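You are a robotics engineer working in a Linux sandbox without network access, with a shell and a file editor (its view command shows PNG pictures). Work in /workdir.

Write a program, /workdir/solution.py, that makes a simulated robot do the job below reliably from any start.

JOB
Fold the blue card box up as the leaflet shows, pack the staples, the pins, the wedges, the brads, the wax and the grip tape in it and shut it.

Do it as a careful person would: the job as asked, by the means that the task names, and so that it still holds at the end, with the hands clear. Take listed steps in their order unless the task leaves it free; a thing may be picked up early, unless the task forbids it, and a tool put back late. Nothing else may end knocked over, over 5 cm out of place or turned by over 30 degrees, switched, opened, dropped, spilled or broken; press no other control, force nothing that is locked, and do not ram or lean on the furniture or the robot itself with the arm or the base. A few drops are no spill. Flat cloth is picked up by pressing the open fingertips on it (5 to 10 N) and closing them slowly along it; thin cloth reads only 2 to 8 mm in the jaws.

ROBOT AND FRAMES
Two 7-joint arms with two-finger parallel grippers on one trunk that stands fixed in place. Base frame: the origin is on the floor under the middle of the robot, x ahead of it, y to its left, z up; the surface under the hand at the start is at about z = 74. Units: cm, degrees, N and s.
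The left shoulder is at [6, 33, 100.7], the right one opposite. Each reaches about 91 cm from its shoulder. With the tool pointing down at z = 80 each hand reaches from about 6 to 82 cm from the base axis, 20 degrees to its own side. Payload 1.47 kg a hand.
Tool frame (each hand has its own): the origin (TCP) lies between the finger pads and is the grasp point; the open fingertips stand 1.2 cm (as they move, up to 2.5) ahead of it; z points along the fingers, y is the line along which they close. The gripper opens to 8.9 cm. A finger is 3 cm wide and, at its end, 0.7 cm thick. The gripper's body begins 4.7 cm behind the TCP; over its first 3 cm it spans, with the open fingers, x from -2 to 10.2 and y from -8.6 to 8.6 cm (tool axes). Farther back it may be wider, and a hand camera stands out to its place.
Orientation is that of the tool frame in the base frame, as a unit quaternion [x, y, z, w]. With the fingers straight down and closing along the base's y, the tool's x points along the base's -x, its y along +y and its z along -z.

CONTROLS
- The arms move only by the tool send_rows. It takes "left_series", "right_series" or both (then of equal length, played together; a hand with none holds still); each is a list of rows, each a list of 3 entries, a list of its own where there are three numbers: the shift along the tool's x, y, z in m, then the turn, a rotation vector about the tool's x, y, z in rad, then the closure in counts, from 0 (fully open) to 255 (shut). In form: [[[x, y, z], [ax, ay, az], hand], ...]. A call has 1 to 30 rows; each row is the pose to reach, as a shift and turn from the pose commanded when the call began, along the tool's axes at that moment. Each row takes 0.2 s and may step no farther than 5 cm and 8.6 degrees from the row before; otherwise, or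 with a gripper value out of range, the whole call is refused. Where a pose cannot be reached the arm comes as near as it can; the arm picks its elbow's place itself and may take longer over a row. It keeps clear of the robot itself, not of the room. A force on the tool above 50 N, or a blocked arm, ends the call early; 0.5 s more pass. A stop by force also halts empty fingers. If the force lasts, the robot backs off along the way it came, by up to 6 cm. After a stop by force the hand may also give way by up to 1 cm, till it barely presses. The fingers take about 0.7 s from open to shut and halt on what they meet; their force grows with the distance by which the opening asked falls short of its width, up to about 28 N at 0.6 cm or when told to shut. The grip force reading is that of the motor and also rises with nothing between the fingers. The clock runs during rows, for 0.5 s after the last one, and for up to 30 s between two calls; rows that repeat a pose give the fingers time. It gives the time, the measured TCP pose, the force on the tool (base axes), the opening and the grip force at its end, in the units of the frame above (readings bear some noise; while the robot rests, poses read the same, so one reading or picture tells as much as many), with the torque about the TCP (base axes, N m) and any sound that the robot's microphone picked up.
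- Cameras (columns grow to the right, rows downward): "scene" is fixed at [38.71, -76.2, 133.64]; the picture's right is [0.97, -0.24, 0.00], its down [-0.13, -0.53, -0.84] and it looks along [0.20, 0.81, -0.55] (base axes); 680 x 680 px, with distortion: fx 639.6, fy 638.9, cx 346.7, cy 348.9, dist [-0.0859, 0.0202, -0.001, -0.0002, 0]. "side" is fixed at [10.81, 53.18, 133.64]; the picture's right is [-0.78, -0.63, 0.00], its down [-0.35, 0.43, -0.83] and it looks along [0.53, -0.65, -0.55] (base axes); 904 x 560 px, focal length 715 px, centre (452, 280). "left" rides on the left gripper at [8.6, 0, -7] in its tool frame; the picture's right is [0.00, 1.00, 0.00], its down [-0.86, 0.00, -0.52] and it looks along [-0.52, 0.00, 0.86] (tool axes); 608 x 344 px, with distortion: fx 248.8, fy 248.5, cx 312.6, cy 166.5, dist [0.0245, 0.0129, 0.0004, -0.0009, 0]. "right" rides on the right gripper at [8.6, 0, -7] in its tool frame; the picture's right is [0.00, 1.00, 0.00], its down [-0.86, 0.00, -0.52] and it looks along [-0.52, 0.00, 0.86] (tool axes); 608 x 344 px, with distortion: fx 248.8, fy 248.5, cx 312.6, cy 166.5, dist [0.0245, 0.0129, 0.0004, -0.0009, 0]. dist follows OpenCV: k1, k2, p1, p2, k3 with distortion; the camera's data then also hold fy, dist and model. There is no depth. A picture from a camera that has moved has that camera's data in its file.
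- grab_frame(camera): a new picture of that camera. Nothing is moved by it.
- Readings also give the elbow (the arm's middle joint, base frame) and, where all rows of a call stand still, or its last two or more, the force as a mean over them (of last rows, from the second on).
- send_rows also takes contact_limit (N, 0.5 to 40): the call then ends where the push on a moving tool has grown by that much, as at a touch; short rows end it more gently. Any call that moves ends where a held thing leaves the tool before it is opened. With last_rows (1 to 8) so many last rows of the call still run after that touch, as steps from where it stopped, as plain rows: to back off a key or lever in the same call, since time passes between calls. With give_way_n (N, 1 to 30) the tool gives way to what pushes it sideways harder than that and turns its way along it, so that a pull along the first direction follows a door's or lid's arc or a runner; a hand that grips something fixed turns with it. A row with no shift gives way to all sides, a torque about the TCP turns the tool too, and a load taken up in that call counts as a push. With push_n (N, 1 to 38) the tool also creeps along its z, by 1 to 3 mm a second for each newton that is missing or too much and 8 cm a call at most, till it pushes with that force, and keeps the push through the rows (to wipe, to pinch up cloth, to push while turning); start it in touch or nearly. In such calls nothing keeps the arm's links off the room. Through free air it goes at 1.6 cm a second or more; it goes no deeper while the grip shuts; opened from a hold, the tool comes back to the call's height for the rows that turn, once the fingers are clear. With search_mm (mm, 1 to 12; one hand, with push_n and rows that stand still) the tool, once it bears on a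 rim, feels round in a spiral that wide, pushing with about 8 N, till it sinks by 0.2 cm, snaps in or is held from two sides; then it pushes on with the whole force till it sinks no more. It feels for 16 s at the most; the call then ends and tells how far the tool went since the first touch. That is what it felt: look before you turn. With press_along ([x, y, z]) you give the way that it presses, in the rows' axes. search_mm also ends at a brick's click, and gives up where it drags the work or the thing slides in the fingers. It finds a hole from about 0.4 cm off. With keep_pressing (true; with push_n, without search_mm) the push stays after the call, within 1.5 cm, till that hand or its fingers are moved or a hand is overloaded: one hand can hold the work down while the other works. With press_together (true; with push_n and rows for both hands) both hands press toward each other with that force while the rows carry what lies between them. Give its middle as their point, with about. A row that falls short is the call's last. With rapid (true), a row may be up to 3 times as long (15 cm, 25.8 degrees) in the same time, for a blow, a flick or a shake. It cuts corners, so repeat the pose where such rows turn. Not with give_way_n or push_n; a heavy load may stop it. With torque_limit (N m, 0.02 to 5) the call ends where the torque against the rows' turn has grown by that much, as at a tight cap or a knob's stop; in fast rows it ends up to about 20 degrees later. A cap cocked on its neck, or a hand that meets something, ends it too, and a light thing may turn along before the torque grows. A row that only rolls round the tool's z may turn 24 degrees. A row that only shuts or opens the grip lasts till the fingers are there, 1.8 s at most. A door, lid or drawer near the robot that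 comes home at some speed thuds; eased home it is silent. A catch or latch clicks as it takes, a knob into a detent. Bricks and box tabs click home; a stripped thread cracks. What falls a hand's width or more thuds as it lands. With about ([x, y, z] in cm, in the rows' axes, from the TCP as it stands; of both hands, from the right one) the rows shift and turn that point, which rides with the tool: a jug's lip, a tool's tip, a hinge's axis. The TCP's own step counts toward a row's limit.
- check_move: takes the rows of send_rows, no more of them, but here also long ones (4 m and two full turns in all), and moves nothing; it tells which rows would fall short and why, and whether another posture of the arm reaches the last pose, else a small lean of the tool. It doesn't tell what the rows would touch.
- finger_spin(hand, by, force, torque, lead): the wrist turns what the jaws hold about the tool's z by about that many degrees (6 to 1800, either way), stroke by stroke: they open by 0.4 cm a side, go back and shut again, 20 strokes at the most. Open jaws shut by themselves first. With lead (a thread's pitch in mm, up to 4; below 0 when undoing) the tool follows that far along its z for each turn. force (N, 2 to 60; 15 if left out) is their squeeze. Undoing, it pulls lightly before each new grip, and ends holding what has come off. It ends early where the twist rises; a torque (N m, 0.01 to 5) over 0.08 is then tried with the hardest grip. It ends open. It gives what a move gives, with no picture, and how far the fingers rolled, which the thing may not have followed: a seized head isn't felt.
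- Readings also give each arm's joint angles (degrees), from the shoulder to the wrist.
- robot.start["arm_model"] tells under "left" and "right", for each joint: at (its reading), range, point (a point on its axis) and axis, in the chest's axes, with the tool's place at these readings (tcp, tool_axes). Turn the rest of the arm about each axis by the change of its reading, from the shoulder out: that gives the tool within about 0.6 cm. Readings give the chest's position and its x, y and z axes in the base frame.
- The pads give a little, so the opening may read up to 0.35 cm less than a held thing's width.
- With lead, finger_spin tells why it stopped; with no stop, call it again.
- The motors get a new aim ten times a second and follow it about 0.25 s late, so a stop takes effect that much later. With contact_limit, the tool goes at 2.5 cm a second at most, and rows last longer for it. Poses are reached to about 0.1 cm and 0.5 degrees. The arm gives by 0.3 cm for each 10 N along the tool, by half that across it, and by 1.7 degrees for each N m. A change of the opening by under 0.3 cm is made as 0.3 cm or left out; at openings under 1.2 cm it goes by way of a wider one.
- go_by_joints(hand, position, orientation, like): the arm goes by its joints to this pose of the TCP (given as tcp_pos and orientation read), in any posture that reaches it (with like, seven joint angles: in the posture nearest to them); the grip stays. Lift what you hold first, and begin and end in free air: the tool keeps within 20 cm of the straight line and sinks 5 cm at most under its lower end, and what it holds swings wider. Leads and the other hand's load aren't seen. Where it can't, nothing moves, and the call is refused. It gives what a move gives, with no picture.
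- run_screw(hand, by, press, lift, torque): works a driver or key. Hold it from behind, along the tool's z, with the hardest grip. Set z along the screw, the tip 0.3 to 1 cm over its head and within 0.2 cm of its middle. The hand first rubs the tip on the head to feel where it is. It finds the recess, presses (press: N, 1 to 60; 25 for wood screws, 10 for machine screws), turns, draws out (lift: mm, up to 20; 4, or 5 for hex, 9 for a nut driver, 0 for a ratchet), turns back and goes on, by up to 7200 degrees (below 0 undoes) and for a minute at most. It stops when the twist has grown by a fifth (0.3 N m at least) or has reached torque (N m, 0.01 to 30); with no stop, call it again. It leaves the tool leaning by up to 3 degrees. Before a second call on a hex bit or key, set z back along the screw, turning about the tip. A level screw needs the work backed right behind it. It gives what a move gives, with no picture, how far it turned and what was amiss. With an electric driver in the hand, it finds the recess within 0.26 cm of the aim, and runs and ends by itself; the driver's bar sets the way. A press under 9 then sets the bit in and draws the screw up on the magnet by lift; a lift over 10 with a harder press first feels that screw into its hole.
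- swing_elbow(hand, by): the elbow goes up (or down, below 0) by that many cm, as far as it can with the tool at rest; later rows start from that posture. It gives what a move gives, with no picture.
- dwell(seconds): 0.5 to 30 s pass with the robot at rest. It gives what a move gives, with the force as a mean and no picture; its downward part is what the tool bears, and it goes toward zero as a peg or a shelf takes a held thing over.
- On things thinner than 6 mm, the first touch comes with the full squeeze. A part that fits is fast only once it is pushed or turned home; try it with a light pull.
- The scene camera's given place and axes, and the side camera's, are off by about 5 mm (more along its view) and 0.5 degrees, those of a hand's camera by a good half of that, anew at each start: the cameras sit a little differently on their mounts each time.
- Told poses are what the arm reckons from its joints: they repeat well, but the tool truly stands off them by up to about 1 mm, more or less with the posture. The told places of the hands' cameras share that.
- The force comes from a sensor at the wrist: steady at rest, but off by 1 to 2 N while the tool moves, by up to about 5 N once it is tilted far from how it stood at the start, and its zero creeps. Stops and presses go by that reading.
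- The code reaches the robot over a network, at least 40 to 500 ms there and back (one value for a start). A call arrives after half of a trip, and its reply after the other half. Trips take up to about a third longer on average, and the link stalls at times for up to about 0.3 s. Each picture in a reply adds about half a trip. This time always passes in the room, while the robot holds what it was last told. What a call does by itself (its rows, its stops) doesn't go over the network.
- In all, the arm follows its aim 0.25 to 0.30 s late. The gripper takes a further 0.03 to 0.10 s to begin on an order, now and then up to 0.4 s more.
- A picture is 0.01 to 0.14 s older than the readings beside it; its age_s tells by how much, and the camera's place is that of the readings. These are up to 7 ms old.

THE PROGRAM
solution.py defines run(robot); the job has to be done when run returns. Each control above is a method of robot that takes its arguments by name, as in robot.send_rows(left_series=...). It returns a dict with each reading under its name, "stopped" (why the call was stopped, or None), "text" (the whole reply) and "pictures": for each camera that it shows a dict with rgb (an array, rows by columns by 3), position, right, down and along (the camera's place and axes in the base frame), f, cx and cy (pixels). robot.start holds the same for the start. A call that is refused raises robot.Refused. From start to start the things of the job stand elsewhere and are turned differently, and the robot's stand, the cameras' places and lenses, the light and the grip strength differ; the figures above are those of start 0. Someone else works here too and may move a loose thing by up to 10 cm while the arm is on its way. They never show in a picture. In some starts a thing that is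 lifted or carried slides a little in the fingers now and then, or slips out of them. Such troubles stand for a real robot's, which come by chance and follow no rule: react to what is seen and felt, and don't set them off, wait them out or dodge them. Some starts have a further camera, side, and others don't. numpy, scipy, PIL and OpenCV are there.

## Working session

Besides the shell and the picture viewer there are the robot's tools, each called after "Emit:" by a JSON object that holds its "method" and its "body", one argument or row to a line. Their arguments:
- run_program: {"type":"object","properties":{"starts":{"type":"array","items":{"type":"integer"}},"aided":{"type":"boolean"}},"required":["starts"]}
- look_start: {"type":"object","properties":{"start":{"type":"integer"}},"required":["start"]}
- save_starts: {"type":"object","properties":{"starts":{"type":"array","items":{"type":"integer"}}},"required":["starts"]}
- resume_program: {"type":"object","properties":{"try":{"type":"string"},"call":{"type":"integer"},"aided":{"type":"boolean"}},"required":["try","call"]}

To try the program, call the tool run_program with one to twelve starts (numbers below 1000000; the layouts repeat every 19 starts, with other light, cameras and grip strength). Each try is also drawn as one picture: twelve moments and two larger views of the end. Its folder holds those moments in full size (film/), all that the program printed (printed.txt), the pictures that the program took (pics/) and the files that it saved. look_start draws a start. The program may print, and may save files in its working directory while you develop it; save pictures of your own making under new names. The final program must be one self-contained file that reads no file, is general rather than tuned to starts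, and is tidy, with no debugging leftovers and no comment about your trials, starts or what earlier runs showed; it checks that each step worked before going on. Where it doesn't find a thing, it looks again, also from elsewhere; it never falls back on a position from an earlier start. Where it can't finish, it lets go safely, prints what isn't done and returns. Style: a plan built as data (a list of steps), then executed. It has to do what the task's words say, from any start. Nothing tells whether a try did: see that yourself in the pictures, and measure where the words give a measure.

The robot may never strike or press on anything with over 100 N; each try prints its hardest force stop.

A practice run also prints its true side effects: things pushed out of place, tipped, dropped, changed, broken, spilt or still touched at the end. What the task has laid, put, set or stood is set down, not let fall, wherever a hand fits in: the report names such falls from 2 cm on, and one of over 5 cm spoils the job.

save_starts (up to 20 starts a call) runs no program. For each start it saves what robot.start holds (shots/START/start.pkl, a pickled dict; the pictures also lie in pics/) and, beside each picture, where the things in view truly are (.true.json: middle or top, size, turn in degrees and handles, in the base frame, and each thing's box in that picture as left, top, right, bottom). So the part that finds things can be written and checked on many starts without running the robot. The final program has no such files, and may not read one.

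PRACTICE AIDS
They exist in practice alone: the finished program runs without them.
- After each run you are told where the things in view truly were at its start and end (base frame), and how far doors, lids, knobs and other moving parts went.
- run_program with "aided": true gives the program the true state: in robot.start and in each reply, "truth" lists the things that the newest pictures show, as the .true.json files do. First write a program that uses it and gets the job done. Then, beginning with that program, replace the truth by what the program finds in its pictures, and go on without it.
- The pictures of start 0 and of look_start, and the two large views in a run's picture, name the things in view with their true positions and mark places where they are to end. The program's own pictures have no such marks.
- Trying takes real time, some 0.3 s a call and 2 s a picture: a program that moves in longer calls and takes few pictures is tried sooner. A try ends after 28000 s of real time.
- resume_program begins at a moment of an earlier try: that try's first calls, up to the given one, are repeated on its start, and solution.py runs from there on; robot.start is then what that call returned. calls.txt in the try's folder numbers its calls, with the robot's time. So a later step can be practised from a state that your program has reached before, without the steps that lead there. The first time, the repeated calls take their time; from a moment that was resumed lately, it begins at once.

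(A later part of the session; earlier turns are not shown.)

```bash
cd /workdir; sed -n '505,614p' runs/073_start73/calls.txt | cut -c1-60 | awk '{printf "%s:%s:%s%s  ", $1,$2,substr($4,1,4),($5?" "$5" "$6" "$7:"")}'; echo; echo; sed -n '480,556p' runs/073_start76/calls.txt | awk '{printf "%s:%s:%s  ", $1,$2,substr($4,1,4)}'; echo; ls runs/073_start73/pics | grep png | tail -22 | tr '\n' ' '; ls runs/073_start73/film
```

```text
505:1026.9:send  506:1028.7:send  507:1030.0:send  508:1032.0:send  509:1032.2:grab  510:1033.5:send  511:1038.3:send  512:1038.5:grab  513:1038.8:grab  514:1039.2:grab  515:1041.0:send  516:1043.6:go_b  517:1045.2:send  518:1046.9:send  519:1047.1:grab  520:1048.9:send  521:1050.0:send  522:1051.8:go_b  523:1053.3:send  524:1055.0:send  525:1055.3:grab  526:1058.9:send  527:1059.1:grab  528:1060.5:send  529:1062.8:send  530:1065.2:send  531:1067.3:send  532:1072.3:send  533:1072.5:grab  534:1072.8:grab  535:1073.1:grab  536:1076.2:send  537:1079.1:send  538:1080.9:send  539:1082.2:send  540:1084.2:send  541:1084.4:grab  542:1085.8:send  543:1090.5:send  544:1090.7:grab  545:1091.0:grab  546:1091.3:grab  547:1095.2:go_b  548:1100.0:go_b  549:1102.2:send  550:1102.3:grab  551:1102.7:grab  552:1103.0:grab  553:1105.6:send  554:1107.4:send  555:1112.9:send  556:1116.9:send  557:1121.0:send  558:1123.4:send  559:1128.0:send  560:1129.9:send  561:1132.5:send  562:1135.6:send  563:1138.2:send  564:1145.0:send  565:1147.6:send  566:1151.5:send  567:1153.1:send  568:1163.8:dwel  569:1166.5:send  570:1168.7:send  571:1170.5:send  572:1172.1:send  573:1175.4:send  574:1177.6:send  575:1179.0:send  576:1181.8:send  577:1186.5:send  578:1186.7:grab  579:1187.0:grab  580:1187.3:grab  581:1191.5:go_b  582:1196.6:go_b  583:1198.4:send  584:1198.6:grab  585:1198.9:grab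  586:1199.3:grab  587:1201.9:send  588:1203.7:send  589:1207.2:send  590:1211.2:send  591:1215.4:send  592:1217.7:send  593:1222.3:send  594:1224.2:send  595:1226.8:send  596:1230.0:send  597:1232.3:send  598:1239.2:send  599:1241.8:send  600:1245.7:send  601:1247.3:send  602:1258.0:dwel  603:1260.8:send  604:1262.9:send  605:1264.7:send  606:1266.2:send  607:1269.6:send  608:1271.8:send  609:1273.5:send  610:1275.1:send  611:1279.9:send  612:1280.1:grab  613:1280.4:grab  614:1280.8:grab  

480:891.8:grab  481:891.9:grab  482:892.0:grab  483:894.8:send  484:897.7:send  485:899.3:send  486:900.5:send  487:902.3:send  488:902.4:grab  489:903.5:send  490:908.1:send  491:908.1:grab  492:908.2:grab  493:908.4:grab  494:910.0:send  495:914.6:go_b  496:917.3:send  497:918.9:send  498:918.9:grab  499:922.3:send  500:922.4:grab  501:923.5:send  502:925.7:send  503:927.3:send  504:930.8:send  505:937.0:send  506:937.0:grab  507:937.1:grab  508:937.2:grab  509:940.1:send  510:943.0:send  511:944.6:send  512:945.8:send  513:947.6:send  514:947.7:grab  515:948.8:send  516:953.4:send  517:953.5:grab  518:953.6:grab  519:953.7:grab  520:957.2:go_b  521:961.9:go_b  522:964.0:send  523:964.0:grab  524:964.1:grab  525:964.2:grab  526:966.8:send  527:968.5:send  528:973.9:send  529:977.7:send  530:981.7:send  531:983.9:send  532:988.4:send  533:990.2:send  534:992.6:send  535:995.7:send  536:997.9:send  537:1004.5:send  538:1006.9:send  539:1010.8:send  540:1012.2:send  541:1022.7:dwel  542:1025.3:send  543:1027.4:send  544:1029.2:send  545:1030.8:send  546:1032.2:send  547:1035.4:send  548:1037.4:send  549:1039.3:send  550:1040.9:send  551:1042.3:send  552:1043.9:send  553:1048.9:send  554:1049.0:grab  555:1049.1:grab  556:1049.2:grab  
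556_left.png 562_left.png 564_left.png 570_left.png 571_right.png 572_scene.png 578_left.png 581_left.png 582_right.png 583_scene.png 587_left.png 588_right.png 589_scene.png 616_left.png 617_right.png 618_scene.png 622_left.png 623_right.png 624_scene.png 651_left.png 652_right.png 653_scene.png 00_0s.png
01_100s.png
02_205s.png
03_420s.png
04_525s.png
05_676s.png
06_760s.png
07_937s.png
08_997s.png
09_1091s.png
10_1187s.png
11_1281s.png
```

```bash
cd /workdir; wc -l src/*.py; cat src/g_pack.py
```

```text
   69 src/a_base.py
  214 src/b_rig.py
  225 src/c_card.py
   94 src/d_things.py
  212 src/e_job.py
  322 src/f_fold.py
  283 src/g_pack.py
 1419 total


# ---------------------------------------------------------------------------- packing and shutting

# Balls that fill the hand: their middles in the tool's frame and their radii.
HAND_BALLS = np.array([(0, 3.6, 0, 1.7), (0, -3.6, 0, 1.7), (0, 5.6, -3.7, 2), (0, -5.6, -3.7, 2),
                       (0, 0, -8, 5.3), (8.5, 0, -8, 2.8), (-4, 0, -10, 2.8)])
SEARCH = ((-2, 17, 22), (12, 20, 27), (-12, 14, 24), (4, 27, 26))


def in_tray(points):
    return np.all(np.abs(np.asarray(points)[..., :2]) < (6.2, 8.45), -1)


def crowding(job, name, key):
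    """How much of the ground under the open fingers at this key is taken up, as far as that is known."""
    under = key.at + np.array([(x, finger * (key.width / 2 + y), -0.4) for finger in (1, -1)
                               for x in (-1.6, -0.8, 0, 0.8, 1.6) for y in (0.2, 0.7, 1.2)]) @ key.turn.T
    taken = np.zeros(len(under), bool)
    if in_tray(key.at):
        taken |= ~in_tray(under)
        for other in job.packed:
            taken |= np.all(np.abs(under[:, :2] - THINGS[other].slot) < (2.3, THINGS[other].width / 2), 1)
    elif name in job.surroundings:
        view, mask = job.surroundings[name]
        taken |= sample(mask, view.project(job.arms.origin + under @ job.arms.axes.T)) > 0.5
    return taken.mean() + 0.2 * sum(abs(key.turn[:, 1] @ old.turn[:, 1]) > 0.8 and key.width >= old.width
                                    for old in job.blocked[name])


def plan_grasp(job, name, place, present=None):
    """The hand and key that take a thing with most room round them, or else the `present` ones."""
    arms, thing, at = job.arms, THINGS[name], job.arms.local(place.at)
    card = np.vstack([RIMS[panel] @ turn.T + shift for panel, (turn, shift) in panel_frames(job.card.state).items()])
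    others = [arms.local(found[0].at) for other, found in job.things.items() if found and other not in (name, *job.packed)]
    yaw = place.yaw - job.card.state['yaw']

    def cost(side, key):
        origin, turn, _ = arms.tool(key)
        balls = origin + HAND_BALLS[:, :3] @ turn.T
        room = min((np.linalg.norm(balls[:, None] - card, axis=2) - HAND_BALLS[:, 3:]).min(),
                   *(np.linalg.norm(arms.local(balls[:2]) - other, axis=1).min() - 3.5 for other in others), 1.5)
        roll = abs(arms.wrist_roll(side, key))
        awkward = (0.5 * max(0, balls[5, 0] - 66) + 0.005 * roll + 2 * max(0, roll - 158)
                   + 20 * max(0, 1.5 - arms.spare_reach(side, key)) + 10 * max(0, -side * at[1]))
        kept = bool(present) and side == present[0] and np.trace(key.turn.T @ present[1].turn) > 2.95
        return awkward - 4 * room + 25 * crowding(job, name, key) - 0.8 * key.width - 1.5 * kept

    if thing.patch == 'white':
        turns = [(yaw + half + off, 0.5 * abs(off)) for half in (0, 180) for off in (0, -8, 8, -16, 16)]
    else:
        turns = [(angle, 0) for angle in range(0, 360, 15)]
    choices = [(side, Key([*at[:2], 0.9 + 0.3 * in_tray(at)], rot(Z, angle) @ FAR, thing.width + play), askew)
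               for side in NAME for angle, askew in turns for play in (2.4, 1.2, 0.6)]
    return min(choices, key=lambda choice: cost(*choice[:2]) + choice[2])[:2]


def lane(key, side, start, end):
    """The keys by which a hand gets from over a thing to beside the tray, clear of the lid, at these heights."""
    u, v, _ = key.at
    if in_tray(key.at):
        return [raised(key, max(start, 7.2)), raised(key, max(end, 7.2))]
    if u < -12:
        return [raised(key, start), key._replace(at=[max(u, -16), np.clip(v, -17, 17), end])]
    side = math.copysign(1, v) if abs(v) > 8 else side
    inward = np.max(HAND_BALLS[:, 3] - side * HAND_BALLS[:, :3] @ key.turn[1])
    out = side * max(abs(v), 10.5 + inward if u > 4 else 0)
    return [key._replace(at=at) for at in ([u, v, start], [u, out, start], [min(u, 2), out, start], [min(u, 2), 17 * side, end])]


def hover_over(job, name, place):
    """Follows a sighting up from close by.  Returns the hand and its grasp, or None if nothing is there."""
    arms = job.arms
    s, key = plan_grasp(job, name, place)
    arms.travel({-s: watching(-s, 21)})
    way = lane(key, s, 10, 16)[::-1]
    arms.unwind(s, way[0])
    arms.travel({s: way})
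    low = 5.6 if in_tray(key.at) else 4
    for w in (9, low, low, low):
        if arms.move({s: raised(key, w)}, step=2, rest=3, contact_limit=8):
            raise Failed(f'something is in the way to the {name}')
        view = job.view(NAME[s])
        near = [found for found in sightings(view, 0.3 * in_tray(key.at))[name] if found.doubt < 1.1 and np.linalg.norm(found.at - place.at) < 12]
        if not near:
            break
        place = min(near, key=lambda found: found.doubt)
        job.things[name] = [place]
        if w == 9:
            job.surroundings[name] = view, clutter(view)
        hand, better = plan_grasp(job, name, place, (s, key))
        shift = np.linalg.norm(np.subtract(better.at, key.at))
        if hand != s or shift > 3 or np.trace(better.turn.T @ key.turn) < 2.5:
            break
        key = better
        if w == low and shift < 0.7:
            return s, key
    arms.travel({s: lane(arms.key(s), s, 10, 16)})
    return None


def find(job, name):
    """Hovers over a thing, looking for it from several places if it is not where it was seen."""
    for post in (None, *SEARCH):
        if post:
            u, v, w = post
            job.arms.travel({side: watching(side, 18) for side in NAME})
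            job.arms.travel({side: Key([u, v * side, w], lean(FAR, du=-31)) for side in NAME}, rest=2)
            job.note_things([job.view(camera) for camera in NAME.values()])
        for _ in range(2):
            places = job.things[name]
            worth_a_look = places and (places[0].doubt < 1.15 or post == SEARCH[-1])
            grasp = worth_a_look and hover_over(job, name, places.pop(0))
            if grasp:
                return grasp
    raise Failed(f'the {name} cannot be found')


def pack(job, name):
    """Takes a thing by its sides and sets it down in its slot on the box's floor."""
    arms, thing = job.arms, THINGS[name]
    s, key = find(job, name)
    if in_tray(key.at) and len(job.blocked[name]) > 1:
        # It has dropped into the box, where the fingers find no room to take it again.
        job.packed.append(name)
        return job.lift_off(s)
    arms.move({s: raised(key, arms.key(s).at[2])}, rest=1)
    if arms.move({s: key}, step=0.5, rest=1, contact_limit=5):
        job.blocked[name].append(key)
        raise Failed(f'the fingers do not get round the {name}')
    if abs(arms.grip(s, thing.width - 0.7) - thing.width) > 0.3:
        arms.grip(s, key.width)
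        job.blocked[name].append(key)
        raise Failed(f'the {name} is not in the fingers')
    arms.load, key = {s: thing.width}, key._replace(width=thing.width - 0.7)
    way = lane(key, s, 4.2, 4.2)
    way.append(raised(way[-1], 7.2))
    over = Key([*thing.slot, 7.2], FAR, key.width)
    job.way_back = [way[0], key]
    arms.move({s: way}, step=2.5)
    job.way_back = [*reversed(way), key]
    arms.move({s: [way[-1]._replace(turn=FAR), over]}, step=2.5, rest=3)
    view = job.glance()[0 if s == LEFT else 1]
    offsets = [arms.local(found.at) - over.at for found in sightings(view, 6.3)[name]]
    off = min((offset[0] for offset in offsets if abs(offset[1]) < 1), key=abs, default=0)
    down = over._replace(at=[thing.slot[0] - np.clip(off, -1.2, 1.2), thing.slot[1], 3.6])
    arms.move({s: [raised(down, 7.2), down]}, step=1.5, rest=2, contact_limit=5)
    arms.move({s: raised(down, 0.6)}, step=0.3, rest=1, contact_limit=3)
    if arms.tip(s)[2] > 3.3:
        raise Failed(f'the {name} does not get down into the box')
    arms.load = {}
    arms.grip(s, thing.width + 0.5)
    arms.move({s: raised(arms.key(s), 4.5)}, step=1.5)
    arms.move({s: raised(arms.key(s), 9)._replace(width=7)}, step=2, rest=3)
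    lying = [found for found in sightings(job.view(NAME[s]), 0.3)[name] if np.linalg.norm(arms.local(found.at)[:2] - thing.slot) < 1.5]
    arms.travel({s: raised(arms.key(s), 14)})
    if not lying:
        job.things[name] = []
        raise Failed(f'the {name} is not seen in its place')
    job.packed.append(name)


def on_lid(angle, up, behind):
    """A point behind the lid while that leans forward by `angle` from the upright back wall."""
    c, s = cos_sin(angle)
    return 6.9 - up * s + behind * c, 4.95 + up * c + behind * s


def shut_lid(job):
    """One hand brings the lid over; the other backs the front wall, then guides the tuck in behind it."""
    arms, state = job.arms, job.card.state
    rest = min(state['back wall'], 80)

    def lifter(s, angle, back=0.0, v=4):
        share = (90 - angle) / (90 - rest)
        at = behind_lid(angle, 12.75, v * s, 0) + [0.15 + back + 0.3 * share, 0, -1.2]
        return Key(at, lean(FAR, du=-10 * share, dv=35 * s), 0, 0, -1.5)

    s = max(NAME, key=lambda side: arms.spare_reach(side, lifter(side, rest, 2)))

    def pusher(angle, up, force=2, slant=0):
        share = max(0, 1 - angle / 35)
        u, w = on_lid(angle, up, 0.15 - force / 20)
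        return Key([u, 4 * s * share, w], lean(FAR, du=slant, dv=35 * s * share), 0, 0, -1.5)

    def fence(u, w, slant=8):
        return Key([u, 0, w], lean(NEAR, du=-slant), 5, 0, -1.5)

    arms.unwind(s, lifter(s, rest)._replace(at=[8, 15 * s, 17]))
    arms.unwind(-s, fence(-11, 14, 30))
    arms.travel({s: lifter(s, rest, 2, 15), -s: fence(-9.5, 4, 30)}, rest=2)
    job.glance()
    arms.move({s: lifter(s, rest, 2)}, step=1.5)
    arms.move({-s: fence(-7.1, 4, 30)}, step=0.5)
    arms.move({s: [lifter(s, angle) for angle in np.linspace(rest, 90, 11)]}, rest=1)
    arms.move({s: [pusher(angle, 11.4 - angle / 35) for angle in range(0, 36, 5)]}, rest=1)
    arms.move({s: [pusher(42, 8, 2.5), pusher(48, 5.5, 4, 10), pusher(55, 5, 4, 10), pusher(60, 5, 4, 10)]}, step=0.5, rest=1)
    arms.move({-s: [fence(-10, 4, 30), fence(-10, 7.5)]})
    arms.move({-s: [fence(-7.5, 7.3), fence(-6.5, 6.5), fence(-5.6, 6.1)]}, step=0.3, rest=1)
    arms.move({s: [pusher(angle, 5, 7, 10) for angle in (62, 64, 66, 68)],
               -s: [fence(-5.6, w) for w in (5.95, 5.8, 5.65, 5.5)]}, rest=2)
    arms.move({s: [pusher(angle, 5, 8, 10) for angle in (71, 74, 77)]}, step=0.2, rest=3)
    arms.move({-s: [fence(-7, 5.7), fence(-11, 6.5)]}, step=0.5)
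    arms.move({s: [pusher(angle, 5, 6, 90 - angle) for angle in (80, 84, 88, 90)]}, step=0.2, rest=2)
    arms.travel({-s: [fence(-12, 12), watching(-s, 19, -6)]})
    arms.move({s: [Key([3, 0, 7], FAR), Key([-4, 0, 7], FAR), Key([-4, 0, 5.9], FAR)]}, rest=3)
    arms.move({s: Key([-4, 0, 5.0], FAR)}, step=0.3)
    job.robot.dwell(seconds=10)
    press_wall_top(job, s)


# ---------------------------------------------------------------------------- the plan

# `folds` gives for creases the angle at which the step should leave them, and the least and most that will do.
# `locks` names the creases that stay square from then on.
Step = namedtuple('Step', 'title action details folds locks', defaults=((), {}, ()))
WING = (91, 78, 121)  # A wing can be measured this well only while the lid leans back.
TRIES = 5

PLAN = [
    Step('find the blank', find_blank),
    *(Step(f'fold the {NAME[s]} side up', fold_side, (s,), {f'{NAME[s]} side': (84, 75, 100)}) for s in NAME),
    *(Step(f'fold the {NAME[s]} front ear in', fold_ear, (s, -1), {f'{NAME[s]} front ear': (88, 79, 121)}) for s in NAME),
    Step('fold the front wall up', fold_front_wall, (), {'front wall': (42, 33, 70), 'wall top': (10, -20, 90), 'inner wall': (15, -20, 121)}),
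    Step('fold the inner wall in', fold_inner_wall, (), {'front wall': (90, 78, 102), 'wall top': (90, 0, 180), 'inner wall': (90, 0, 180)},
         ('left side', 'right side', 'left front ear', 'right front ear', 'front wall', 'wall top', 'inner wall')),
    Step('press the tabs home', seat_tabs),
    *(Step(f'fold the {NAME[s]} back ear in', fold_ear, (s, 1), {f'{NAME[s]} back ear': (90, 80, 121)}) for s in NAME),
    Step('fold the back wall up', fold_back_wall, (), {'back wall': (82, 70, 100), 'lid': (8, -10, 25)}),
    *(Step(f'fold the {NAME[s]} wing in', fold_wing, (s,), {f'{NAME[s]} wing': (91, 25, 180)}) for s in NAME),
    Step('fold the tuck in', fold_tuck, (), {'back wall': (46, 25, 75), 'lid': (0, -15, 25), 'tuck': (54, 46, 100),
                                             'left wing': WING, 'right wing': WING}),
    Step('turn the box back', turn_back),
    Step('press the tabs home again', seat_tabs),
    *(Step(f'pack the {name}', pack, (name,)) for name in THINGS),
    Step('shut the lid', shut_lid, (), {'back wall': (88, 83, 96), 'lid': (90, 84, 99), 'tuck': (90, 70, 121)}),
]


def likely_angles(folds):
    return {crease: likely for crease, (likely, _, _) in folds.items()}


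def perform(job, step):
    """Does a step and checks it by looking."""
    step.action(job, *step.details)
    job.look(likely_angles(step.folds))
    job.check(step.folds)


def recover(job, step):
    """Frees the hands and looks at the box anew.  Tells whether the step's folds are made after all."""
    job.let_go()
    if step.action is find_blank:
        return False
    try:
        job.note_things(job.look(likely_angles(step.folds)))
        job.check({crease: WING if 'wing' in crease else angles for crease, angles in step.folds.items()})
    except (Failed, job.robot.Refused):
        return False
    return bool(step.folds) and step.action is not shut_lid


def succeeds(job, step):
    for _ in range(TRIES):
        try:
            perform(job, step)
            return True
        except (Failed, job.robot.Refused) as trouble:
            print(f'Trouble in "{step.title}": {trouble}')
        if recover(job, step):
            return True
    return False


def run(robot):
    job = Job(robot)
    for number, step in enumerate(PLAN):
        if not succeeds(job, step):
            print('Not done:', '; '.join(step.title for step in PLAN[number:]))
            return
        job.card.lock(step.locks)
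    print('The box is folded, packed and shut.')
```

```bash
cd /workdir; cat src/d_things.py src/e_job.py
```

```text
# ---------------------------------------------------------------------------- the six things

HEIGHT = 1.8
DISC = np.array([cos_sin(angle) for angle in range(0, 360, 15)])
BORDER = DISC / np.abs(DISC / (2.1, 1.4)).max(1, keepdims=True)

# Each thing shows as a `patch` of some `size`.  Along its `ring` it has a `tint`: how much redder and
# bluer than the table it is there.  The fingers grip it by its `width` and set it down at its `slot`.
Thing = namedtuple('Thing', 'patch size ring tint width slot')
THINGS = {
    'staples': Thing('white', (4.0, 2.25), BORDER, (0.55, 0.15), 3.2, (3.0, 5.1)),
    'pins': Thing('white', (4.8, 3.35), BORDER, (-0.15, 0.24), 3.2, (3.0, -5.1)),
    'wedges': Thing('white', (3.85, 2.15), BORDER, (0.0, -0.48), 3.2, (-2.4, 5.1)),
    'brads': Thing('white', (4.15, 2.5), BORDER, (-0.42, 0.03), 3.2, (-2.4, -5.1)),
    'wax': Thing('orange', (3.1, 3.1), DISC * 1.1, (0.24, -0.3), 4.0, (3.0, 0.0)),
    'grip tape': Thing('black', (4.2, 4.1), DISC * 1.7, (-0.1, 0.22), 4.0, (-2.4, 0.0)),
}
Sighting = namedtuple('Sighting', 'doubt at yaw')


def on_level(view, pixels, height):
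    """The points at this height over the table that the pixels show."""
    lens = view.picture
    matrix = np.array([[lens['f'], 0, lens['cx']], [0, lens['f'], lens['cy']], [0, 0, 1]])
    flat = cv2.undistortPoints(np.asarray(pixels, float).reshape(-1, 1, 2), matrix, lens.get('dist'))[:, 0]
    rays = np.pad(flat, ((0, 0), (0, 1)), constant_values=1) @ view.axes.T
    return view.eye + rays * (TABLE + height - view.eye[2]) / np.minimum(rays[:, 2:], -0.05)


def patches(view, mask, height):
    """The middle, size and direction of each whole patch of a mask, taken to lie at this height."""
    mask = cv2.morphologyEx(mask.astype(np.uint8), cv2.MORPH_CLOSE, np.ones((3, 3), np.uint8))
    mask = cv2.morphologyEx(mask, cv2.MORPH_OPEN, np.ones((3, 3), np.uint8))
    for contour in cv2.findContours(mask, cv2.RETR_LIST, cv2.CHAIN_APPROX_SIMPLE)[0]:
        whole = np.all((contour > 1) & (contour < np.array(mask.shape[::-1]) - 2))
        if whole and cv2.contourArea(contour, oriented=True) < -40:
            middle, size, yaw = cv2.minAreaRect(on_level(view, contour, height)[:, :2].astype(np.float32))
            yield middle, np.sort(size)[::-1], yaw + 90 * (size[0] < size[1])


def among_fingers(view):
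    """The rows of a hand's picture into which its own fingers reach."""
    return (np.arange(len(view.dark)) > 188)[:, None]


def clutter(view):
    """Where a hand's picture shows something other than the bare table or the hand's own fingers."""
    red, blue, bright = view.tints
    fingers = cv2.dilate(np.uint8(view.dark & among_fingers(view)), np.ones((9, 9), np.uint8))
    mask = np.uint8((np.hypot(red, blue) > 0.13) | (bright < -0.6)) & (1 - fingers)
    return cv2.morphologyEx(mask, cv2.MORPH_CLOSE, np.ones((7, 7), np.uint8))


def sightings(view, level=0.0):
    """The places where a picture may show each thing, if that stands `level` cm over the table."""
    red, blue, bright = view.tints
    grey = (np.abs(blue - 0.27) < 0.18) & (np.abs(red + 0.16) < 0.21)
    # Each kind of patch with its mask, its height and how much of its size the mask leaves out.
    masks = [('white', grey & (bright > 0), HEIGHT, 0),
             ('orange', (red - blue > 0.14) & (red > -0.02) & (blue < -0.07) & (bright > -0.55), HEIGHT, 0),
             ('black', (bright < -0.5) & (blue > 0) & (red > -0.33), 0.6 * HEIGHT, 0),
             ('black', (blue < 0.14) | among_fingers(view), HEIGHT, 1.55)]
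    close = view.eye[2] < TABLE + 20
    if close:  # In the hand's shadow a label may be darker than the table.
        masks.append(('white', grey & (bright > -0.25), HEIGHT, 0))

    def doubt(thing, top, size, yaw):
        def along(image, ring):
            return sample(image, view.project(top + np.pad(ring, ((0, 0), (0, 1))) @ rot(Z, yaw).T))

        # From close by, a narrow ring shows its colour more fully.
        tint, usual = np.median([along(red, thing.ring), along(blue, thing.ring)], 1), np.array(thing.tint)
        doubts = [*(size - thing.size) / 0.9, *(tint - usual * np.clip(tint @ usual / (usual @ usual), 1, 1.6)) / 0.4,
                  3.2 * max(0, along(grey & (bright > -0.7), 4 * DISC).mean() - (0.35 if close else 0.15))]
        if thing.patch == 'orange':  # A tin has no hole.
            doubts.append(3 * min(0, along(bright, 0.3 * DISC).mean() - along(bright, thing.ring).mean()))
        if thing.patch == 'black':  # A roll's side draws its patch out, and its core is as brown as the table.
            slant = np.linalg.norm((top - view.eye)[:2]) / (view.eye - top)[2]
            doubts[0] -= np.clip(doubts[0], 0, 2 * slant)
            doubts.append(6 * max(0, np.median(along(blue, 0.8 * DISC))))
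            doubts += [6 * max(0, np.median(along(bright, ring)) + 0.4) for ring in (thing.ring, 0.8 * DISC)]
        return np.linalg.norm(doubts)

    found = {name: [] for name in THINGS}
    for patch, mask, height, more in masks:
        for middle, size, yaw in patches(view, mask, level + height):
            top = np.array([*middle, TABLE + level + HEIGHT])
            least, name = min((doubt(thing, top, size + more, yaw), name)
                              for name, thing in THINGS.items() if thing.patch == patch)
            if least < 1.4:
                found[name].append(Sighting(least, top, yaw))
    return found


# ---------------------------------------------------------------------------- looking and holding

def watching(side, out=14, u=3, w=17):
    """Where a hand waits, with its camera on the box."""
    return Key([u, out * side, w], lean(OUT[side], dv=12 * side))


def raised(key, w):
    return key._replace(at=[*key.at[:2], w])


def on_front_wall(side, w, width, tilt=0):
    """Fingers astride the front wall; `tilt` tips the box up about that wall's foot."""
    c, s = cos_sin(tilt)
    return Key([-7.05 + 0.45 * c - w * s, 3.5 * side, 0.45 * s + w * c], lean(OUT[side], du=-tilt), width)


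def on_lid_edge(side, width, angle=90):
    """Fingers astride the top of the lid, which stands at this angle to the table."""
    swing = rot(Y, 90 - angle)
    return Key([6.9, 0, 0.15] + swing @ [0, 4.8 * side, 16.25], swing @ lean(OUT[side], dv=30 * side), width)


class Job:
    """What the steps share: the arms, what has been seen and what is being held."""

    def __init__(self, robot):
        self.robot, self.arms, self.card = robot, Arms(robot), Card()
        self.things = {name: [] for name in THINGS}  # Sightings, the likeliest first.
        self.packed = []
        self.surroundings = {}  # For a thing, a close view of it and the clutter in that.
        self.blocked = {name: [] for name in THINGS}  # Grasps at which the fingers did not get down.
        self.lid_hand = None  # The hand that holds the lid upright.
        self.way_back = []  # The keys that set a carried thing down again.
        self.first_yaw = 0  # How the blank lay.

    def view(self, camera):
        view = View(self.robot.grab_frame(camera=camera)['pictures'][camera], camera)
        view.remount(self.card.mounts[camera])
        return view

    def views(self, sides=NAME):
        return [self.view(camera) for camera in (*(NAME[side] for side in sides), 'scene')]

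    def settle(self):
        """Lays the arms' frame on the box as last seen, and tells how far that moved it."""
        state, arms = self.card.state, self.arms
        corner = arms.origin + arms.axes @ (10 * X)
        before, arms.origin, arms.axes = arms.origin, np.array([state['x'], state['y'], TABLE]), rot(Z, state['yaw'])
        return max(np.linalg.norm(arms.origin - before), np.linalg.norm(arms.origin + arms.axes @ (10 * X) - corner))

    def look(self, likely):
        """Stands the free hands back and measures the box; the creases in `likely` may have any angle."""
        card, free = self.card, [side for side in NAME if side != self.lid_hand]
        for attempt in range(4):
            back = 3 * (attempt // 2)
            posts = {side: watching(side, 14 + back, -4 if self.lid_hand else 3, 17 + 2 * back) for side in free}
            self.arms.travel({side: [post._replace(turn=self.arms.key(side).turn), post] for side, post in posts.items()}, rest=2)
            for side, post in posts.items():
                if self.arms.wound(side):
                    aloft = post._replace(at=self.arms.local(np.array([42, 26 * side, TABLE + 38])))
                    self.arms.travel({side: aloft})
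                    self.robot.swing_elbow(hand=NAME[side], by=30)
                    self.arms.unwind(side, aloft)
                    self.arms.travel({side: post}, rest=2)
            views, before = self.views(free), dict(card.state)
            for span in (0, 13):
                card.state = {**before, **likely}
                if span:
                    card.search(views, span, 40)
                card.fit(views, [name for name in card.loose() if name not in likely])
                card.state.update({crease: before[crease] for crease in likely})
                card.scan(views, likely)
                if card.fit(views, card.loose()) > 0.55:
                    if self.lid_hand or self.settle() < 2.5:
                        return views
                    break
            else:
                card.state = before
        raise Failed('the box cannot be made out')

    def check(self, folds):
        """Makes sure that creases were last seen between the least and most angles that `folds` gives."""
        for crease, (_, least, most) in folds.items():
            if not least <= self.card.state[crease] <= most:
                raise Failed(f'the {crease} is at {self.card.state[crease]:.0f} degrees')

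    def glance(self, sides=NAME):
        """Makes sure from where the hands are that the box is still where they are going."""
        before = dict(self.card.state)
        views = self.views(sides)
        clear = self.card.fit(views) > 0.22
        moved = max(abs(self.card.state[name] - before[name]) / limit for name, limit in (('x', 0.5), ('y', 0.5), ('yaw', 2)))
        self.card.state = before
        if moved > 1 or not clear:
            raise Failed('the box has been moved')
        return views

    def approach(self, keys):
        """Brings the hands over the box one by one, and down to keys just short of it."""
        for side, key in keys.items():
            self.arms.unwind(side, raised(key, 14))
        if self.arms.move(keys, step=2, rest=3, contact_limit=8):
            raise Failed('something is in the way')
        self.glance()

    def hold_down(self, side, force):
        """Presses the box on the table, and returns a function that lets the frame follow that hand."""
        arms = self.arms
        if not arms.press(side, force, 3.2):
            raise Failed('the box is not under the hand')
        offset = arms.origin - arms.pose(side)[0]

        def follow():
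            arms.origin = np.array([*(arms.pose(side)[0] + offset)[:2], TABLE])
        return follow

    def peel(self, side, way, edge, angle, follow):
        """Lifts a flat flap by friction: a fingertip pushes that way against its edge and swings up with it.

        `edge` gives the finger's key for an angle and a distance from the crease.
        """
        arms, free = self.arms, self.arms.force(side)
        if not arms.press(side, 4, 1.15):
            # The table ends here, so the finger keeps level with it by itself.
            arms.shift(side, 0.38 * Z, rest=2)
        if not arms.press(side, 16, 2.6, way):
            raise Failed('the edge of the card is not felt')
        follow()
        crease = edge(0, 0)
        radius = (crease.at - arms.key(side, crease.finger).at) @ way
        arms.move({side: [edge(turned, radius + turned / 300) for turned in range(5, angle + 1, 5)]}, rest=2)
        if np.linalg.norm(arms.force(side) - free) < 4:
            raise Failed('the card has slipped off the finger')

    def push(self, side, keys):
        """Bends card along these keys, which should not take much force."""
        if self.arms.move({side: keys}, step=0.5, rest=3, contact_limit=18):
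            raise Failed('the card does not give')

    def pinch(self, side, key, thickness):
        """Closes the fingers on card of this thickness."""
        self.arms.move({side: key}, step=1.5)
        if abs(self.arms.grip(side, 0) - thickness) > 0.25 + 0.1 * thickness:
            raise Failed('the fingers have not closed on the card')

    def lift_off(self, *sides):
        """Opens what is shut on card and takes the hands straight up."""
        for side in filter(self.arms.pinching, sides):
            self.arms.grip(side, 4, rest=3)
        keys = {side: self.arms.key(side) for side in sides}
        self.arms.move({side: [raised(key, key.at[2] + 2), raised(key, max(12, key.at[2] + 2))]
                        for side, key in keys.items()}, step=2)

    def set_back(self, side):
        """Sets down what a hand carries, where it came from."""
        arms = self.arms
        if side in arms.load:
            width, (*way, down) = arms.load[side], self.way_back
            arms.move({side: [raised(arms.key(side), way[0].at[2]), *way]}, step=2)
            arms.move({side: down}, step=0.4, rest=1, contact_limit=5)
            arms.load = {}
            arms.grip(side, width + 0.6)

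    def lower_lid(self, side):
        """Let go of upright, the lid would spring back and shove the light tray away."""
        if side == self.lid_hand:
            self.lid_hand = None
            self.card.state.update({'back wall': 43, 'lid': 0})
            if self.arms.pinching(side) and np.linalg.norm(self.arms.key(side).at - on_lid_edge(side, 0).at) < 1:
                self.arms.move({side: [on_lid_edge(side, 0, angle) for angle in range(85, 54, -5)]})

    def draw_out(self, side):
        """Opens a hand that is shut on card, and draws it out of the work along its fingers."""
        arms = self.arms
        if arms.pinching(side):
            arms.grip(side, 4, rest=3)
        key = arms.key(side)
        if key.at[2] < 11 or abs(key.at[1]) < 13 and key.at[2] < 18.5:
            key = key._replace(at=key.at - 7 * key.turn[:, 2])
            arms.move({side: [key, raised(key, max(key.at[2], 19))]}, step=1.5)

    def let_go(self):
        """Frees both hands as far as that can be done; the one that keeps the box in place goes last."""
        arms = self.arms
        first, last = sorted(NAME, key=lambda side: (arms.pinching(side), side == self.lid_hand and arms.tip(-side)[2] > 3,
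                                                     -arms.tip(side)[2]))
        for side in (first, last, first):
            for action in (self.set_back, self.lower_lid, self.draw_out):
                try:
                    action(side)
                except (Failed, self.robot.Refused) as trouble:
                    print(f'Trouble in letting go: {trouble}')

    def note_things(self, views):
        """Adds what the hands' pictures show of the things; far and older sightings are trusted less."""
        seen = [(view, sightings(view)) for view in views if view.camera != 'scene']
        for name, older in self.things.items():
            places = [place._replace(doubt=max(place.doubt, 0.85)) for place in older]
            places += [place._replace(doubt=place.doubt + np.linalg.norm(place.at - view.eye) / 200)
                       for view, found in seen for place in found[name] if np.linalg.norm(place.at - self.arms.origin) < 50]
            kept = self.things[name] = []
            for place in sorted(places, key=lambda place: place.doubt):
                if all(np.linalg.norm(place.at - better.at) > 3 for better in kept):
                    kept.append(place)

    def room(self, points):
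        """How far these points on the table are from the nearest of the things."""
        places = [self.arms.local(found[0].at)[:2] for found in self.things.values() if found]
        return min((np.linalg.norm(place - point) - 2.5 for place in places for point in points), default=99)
```

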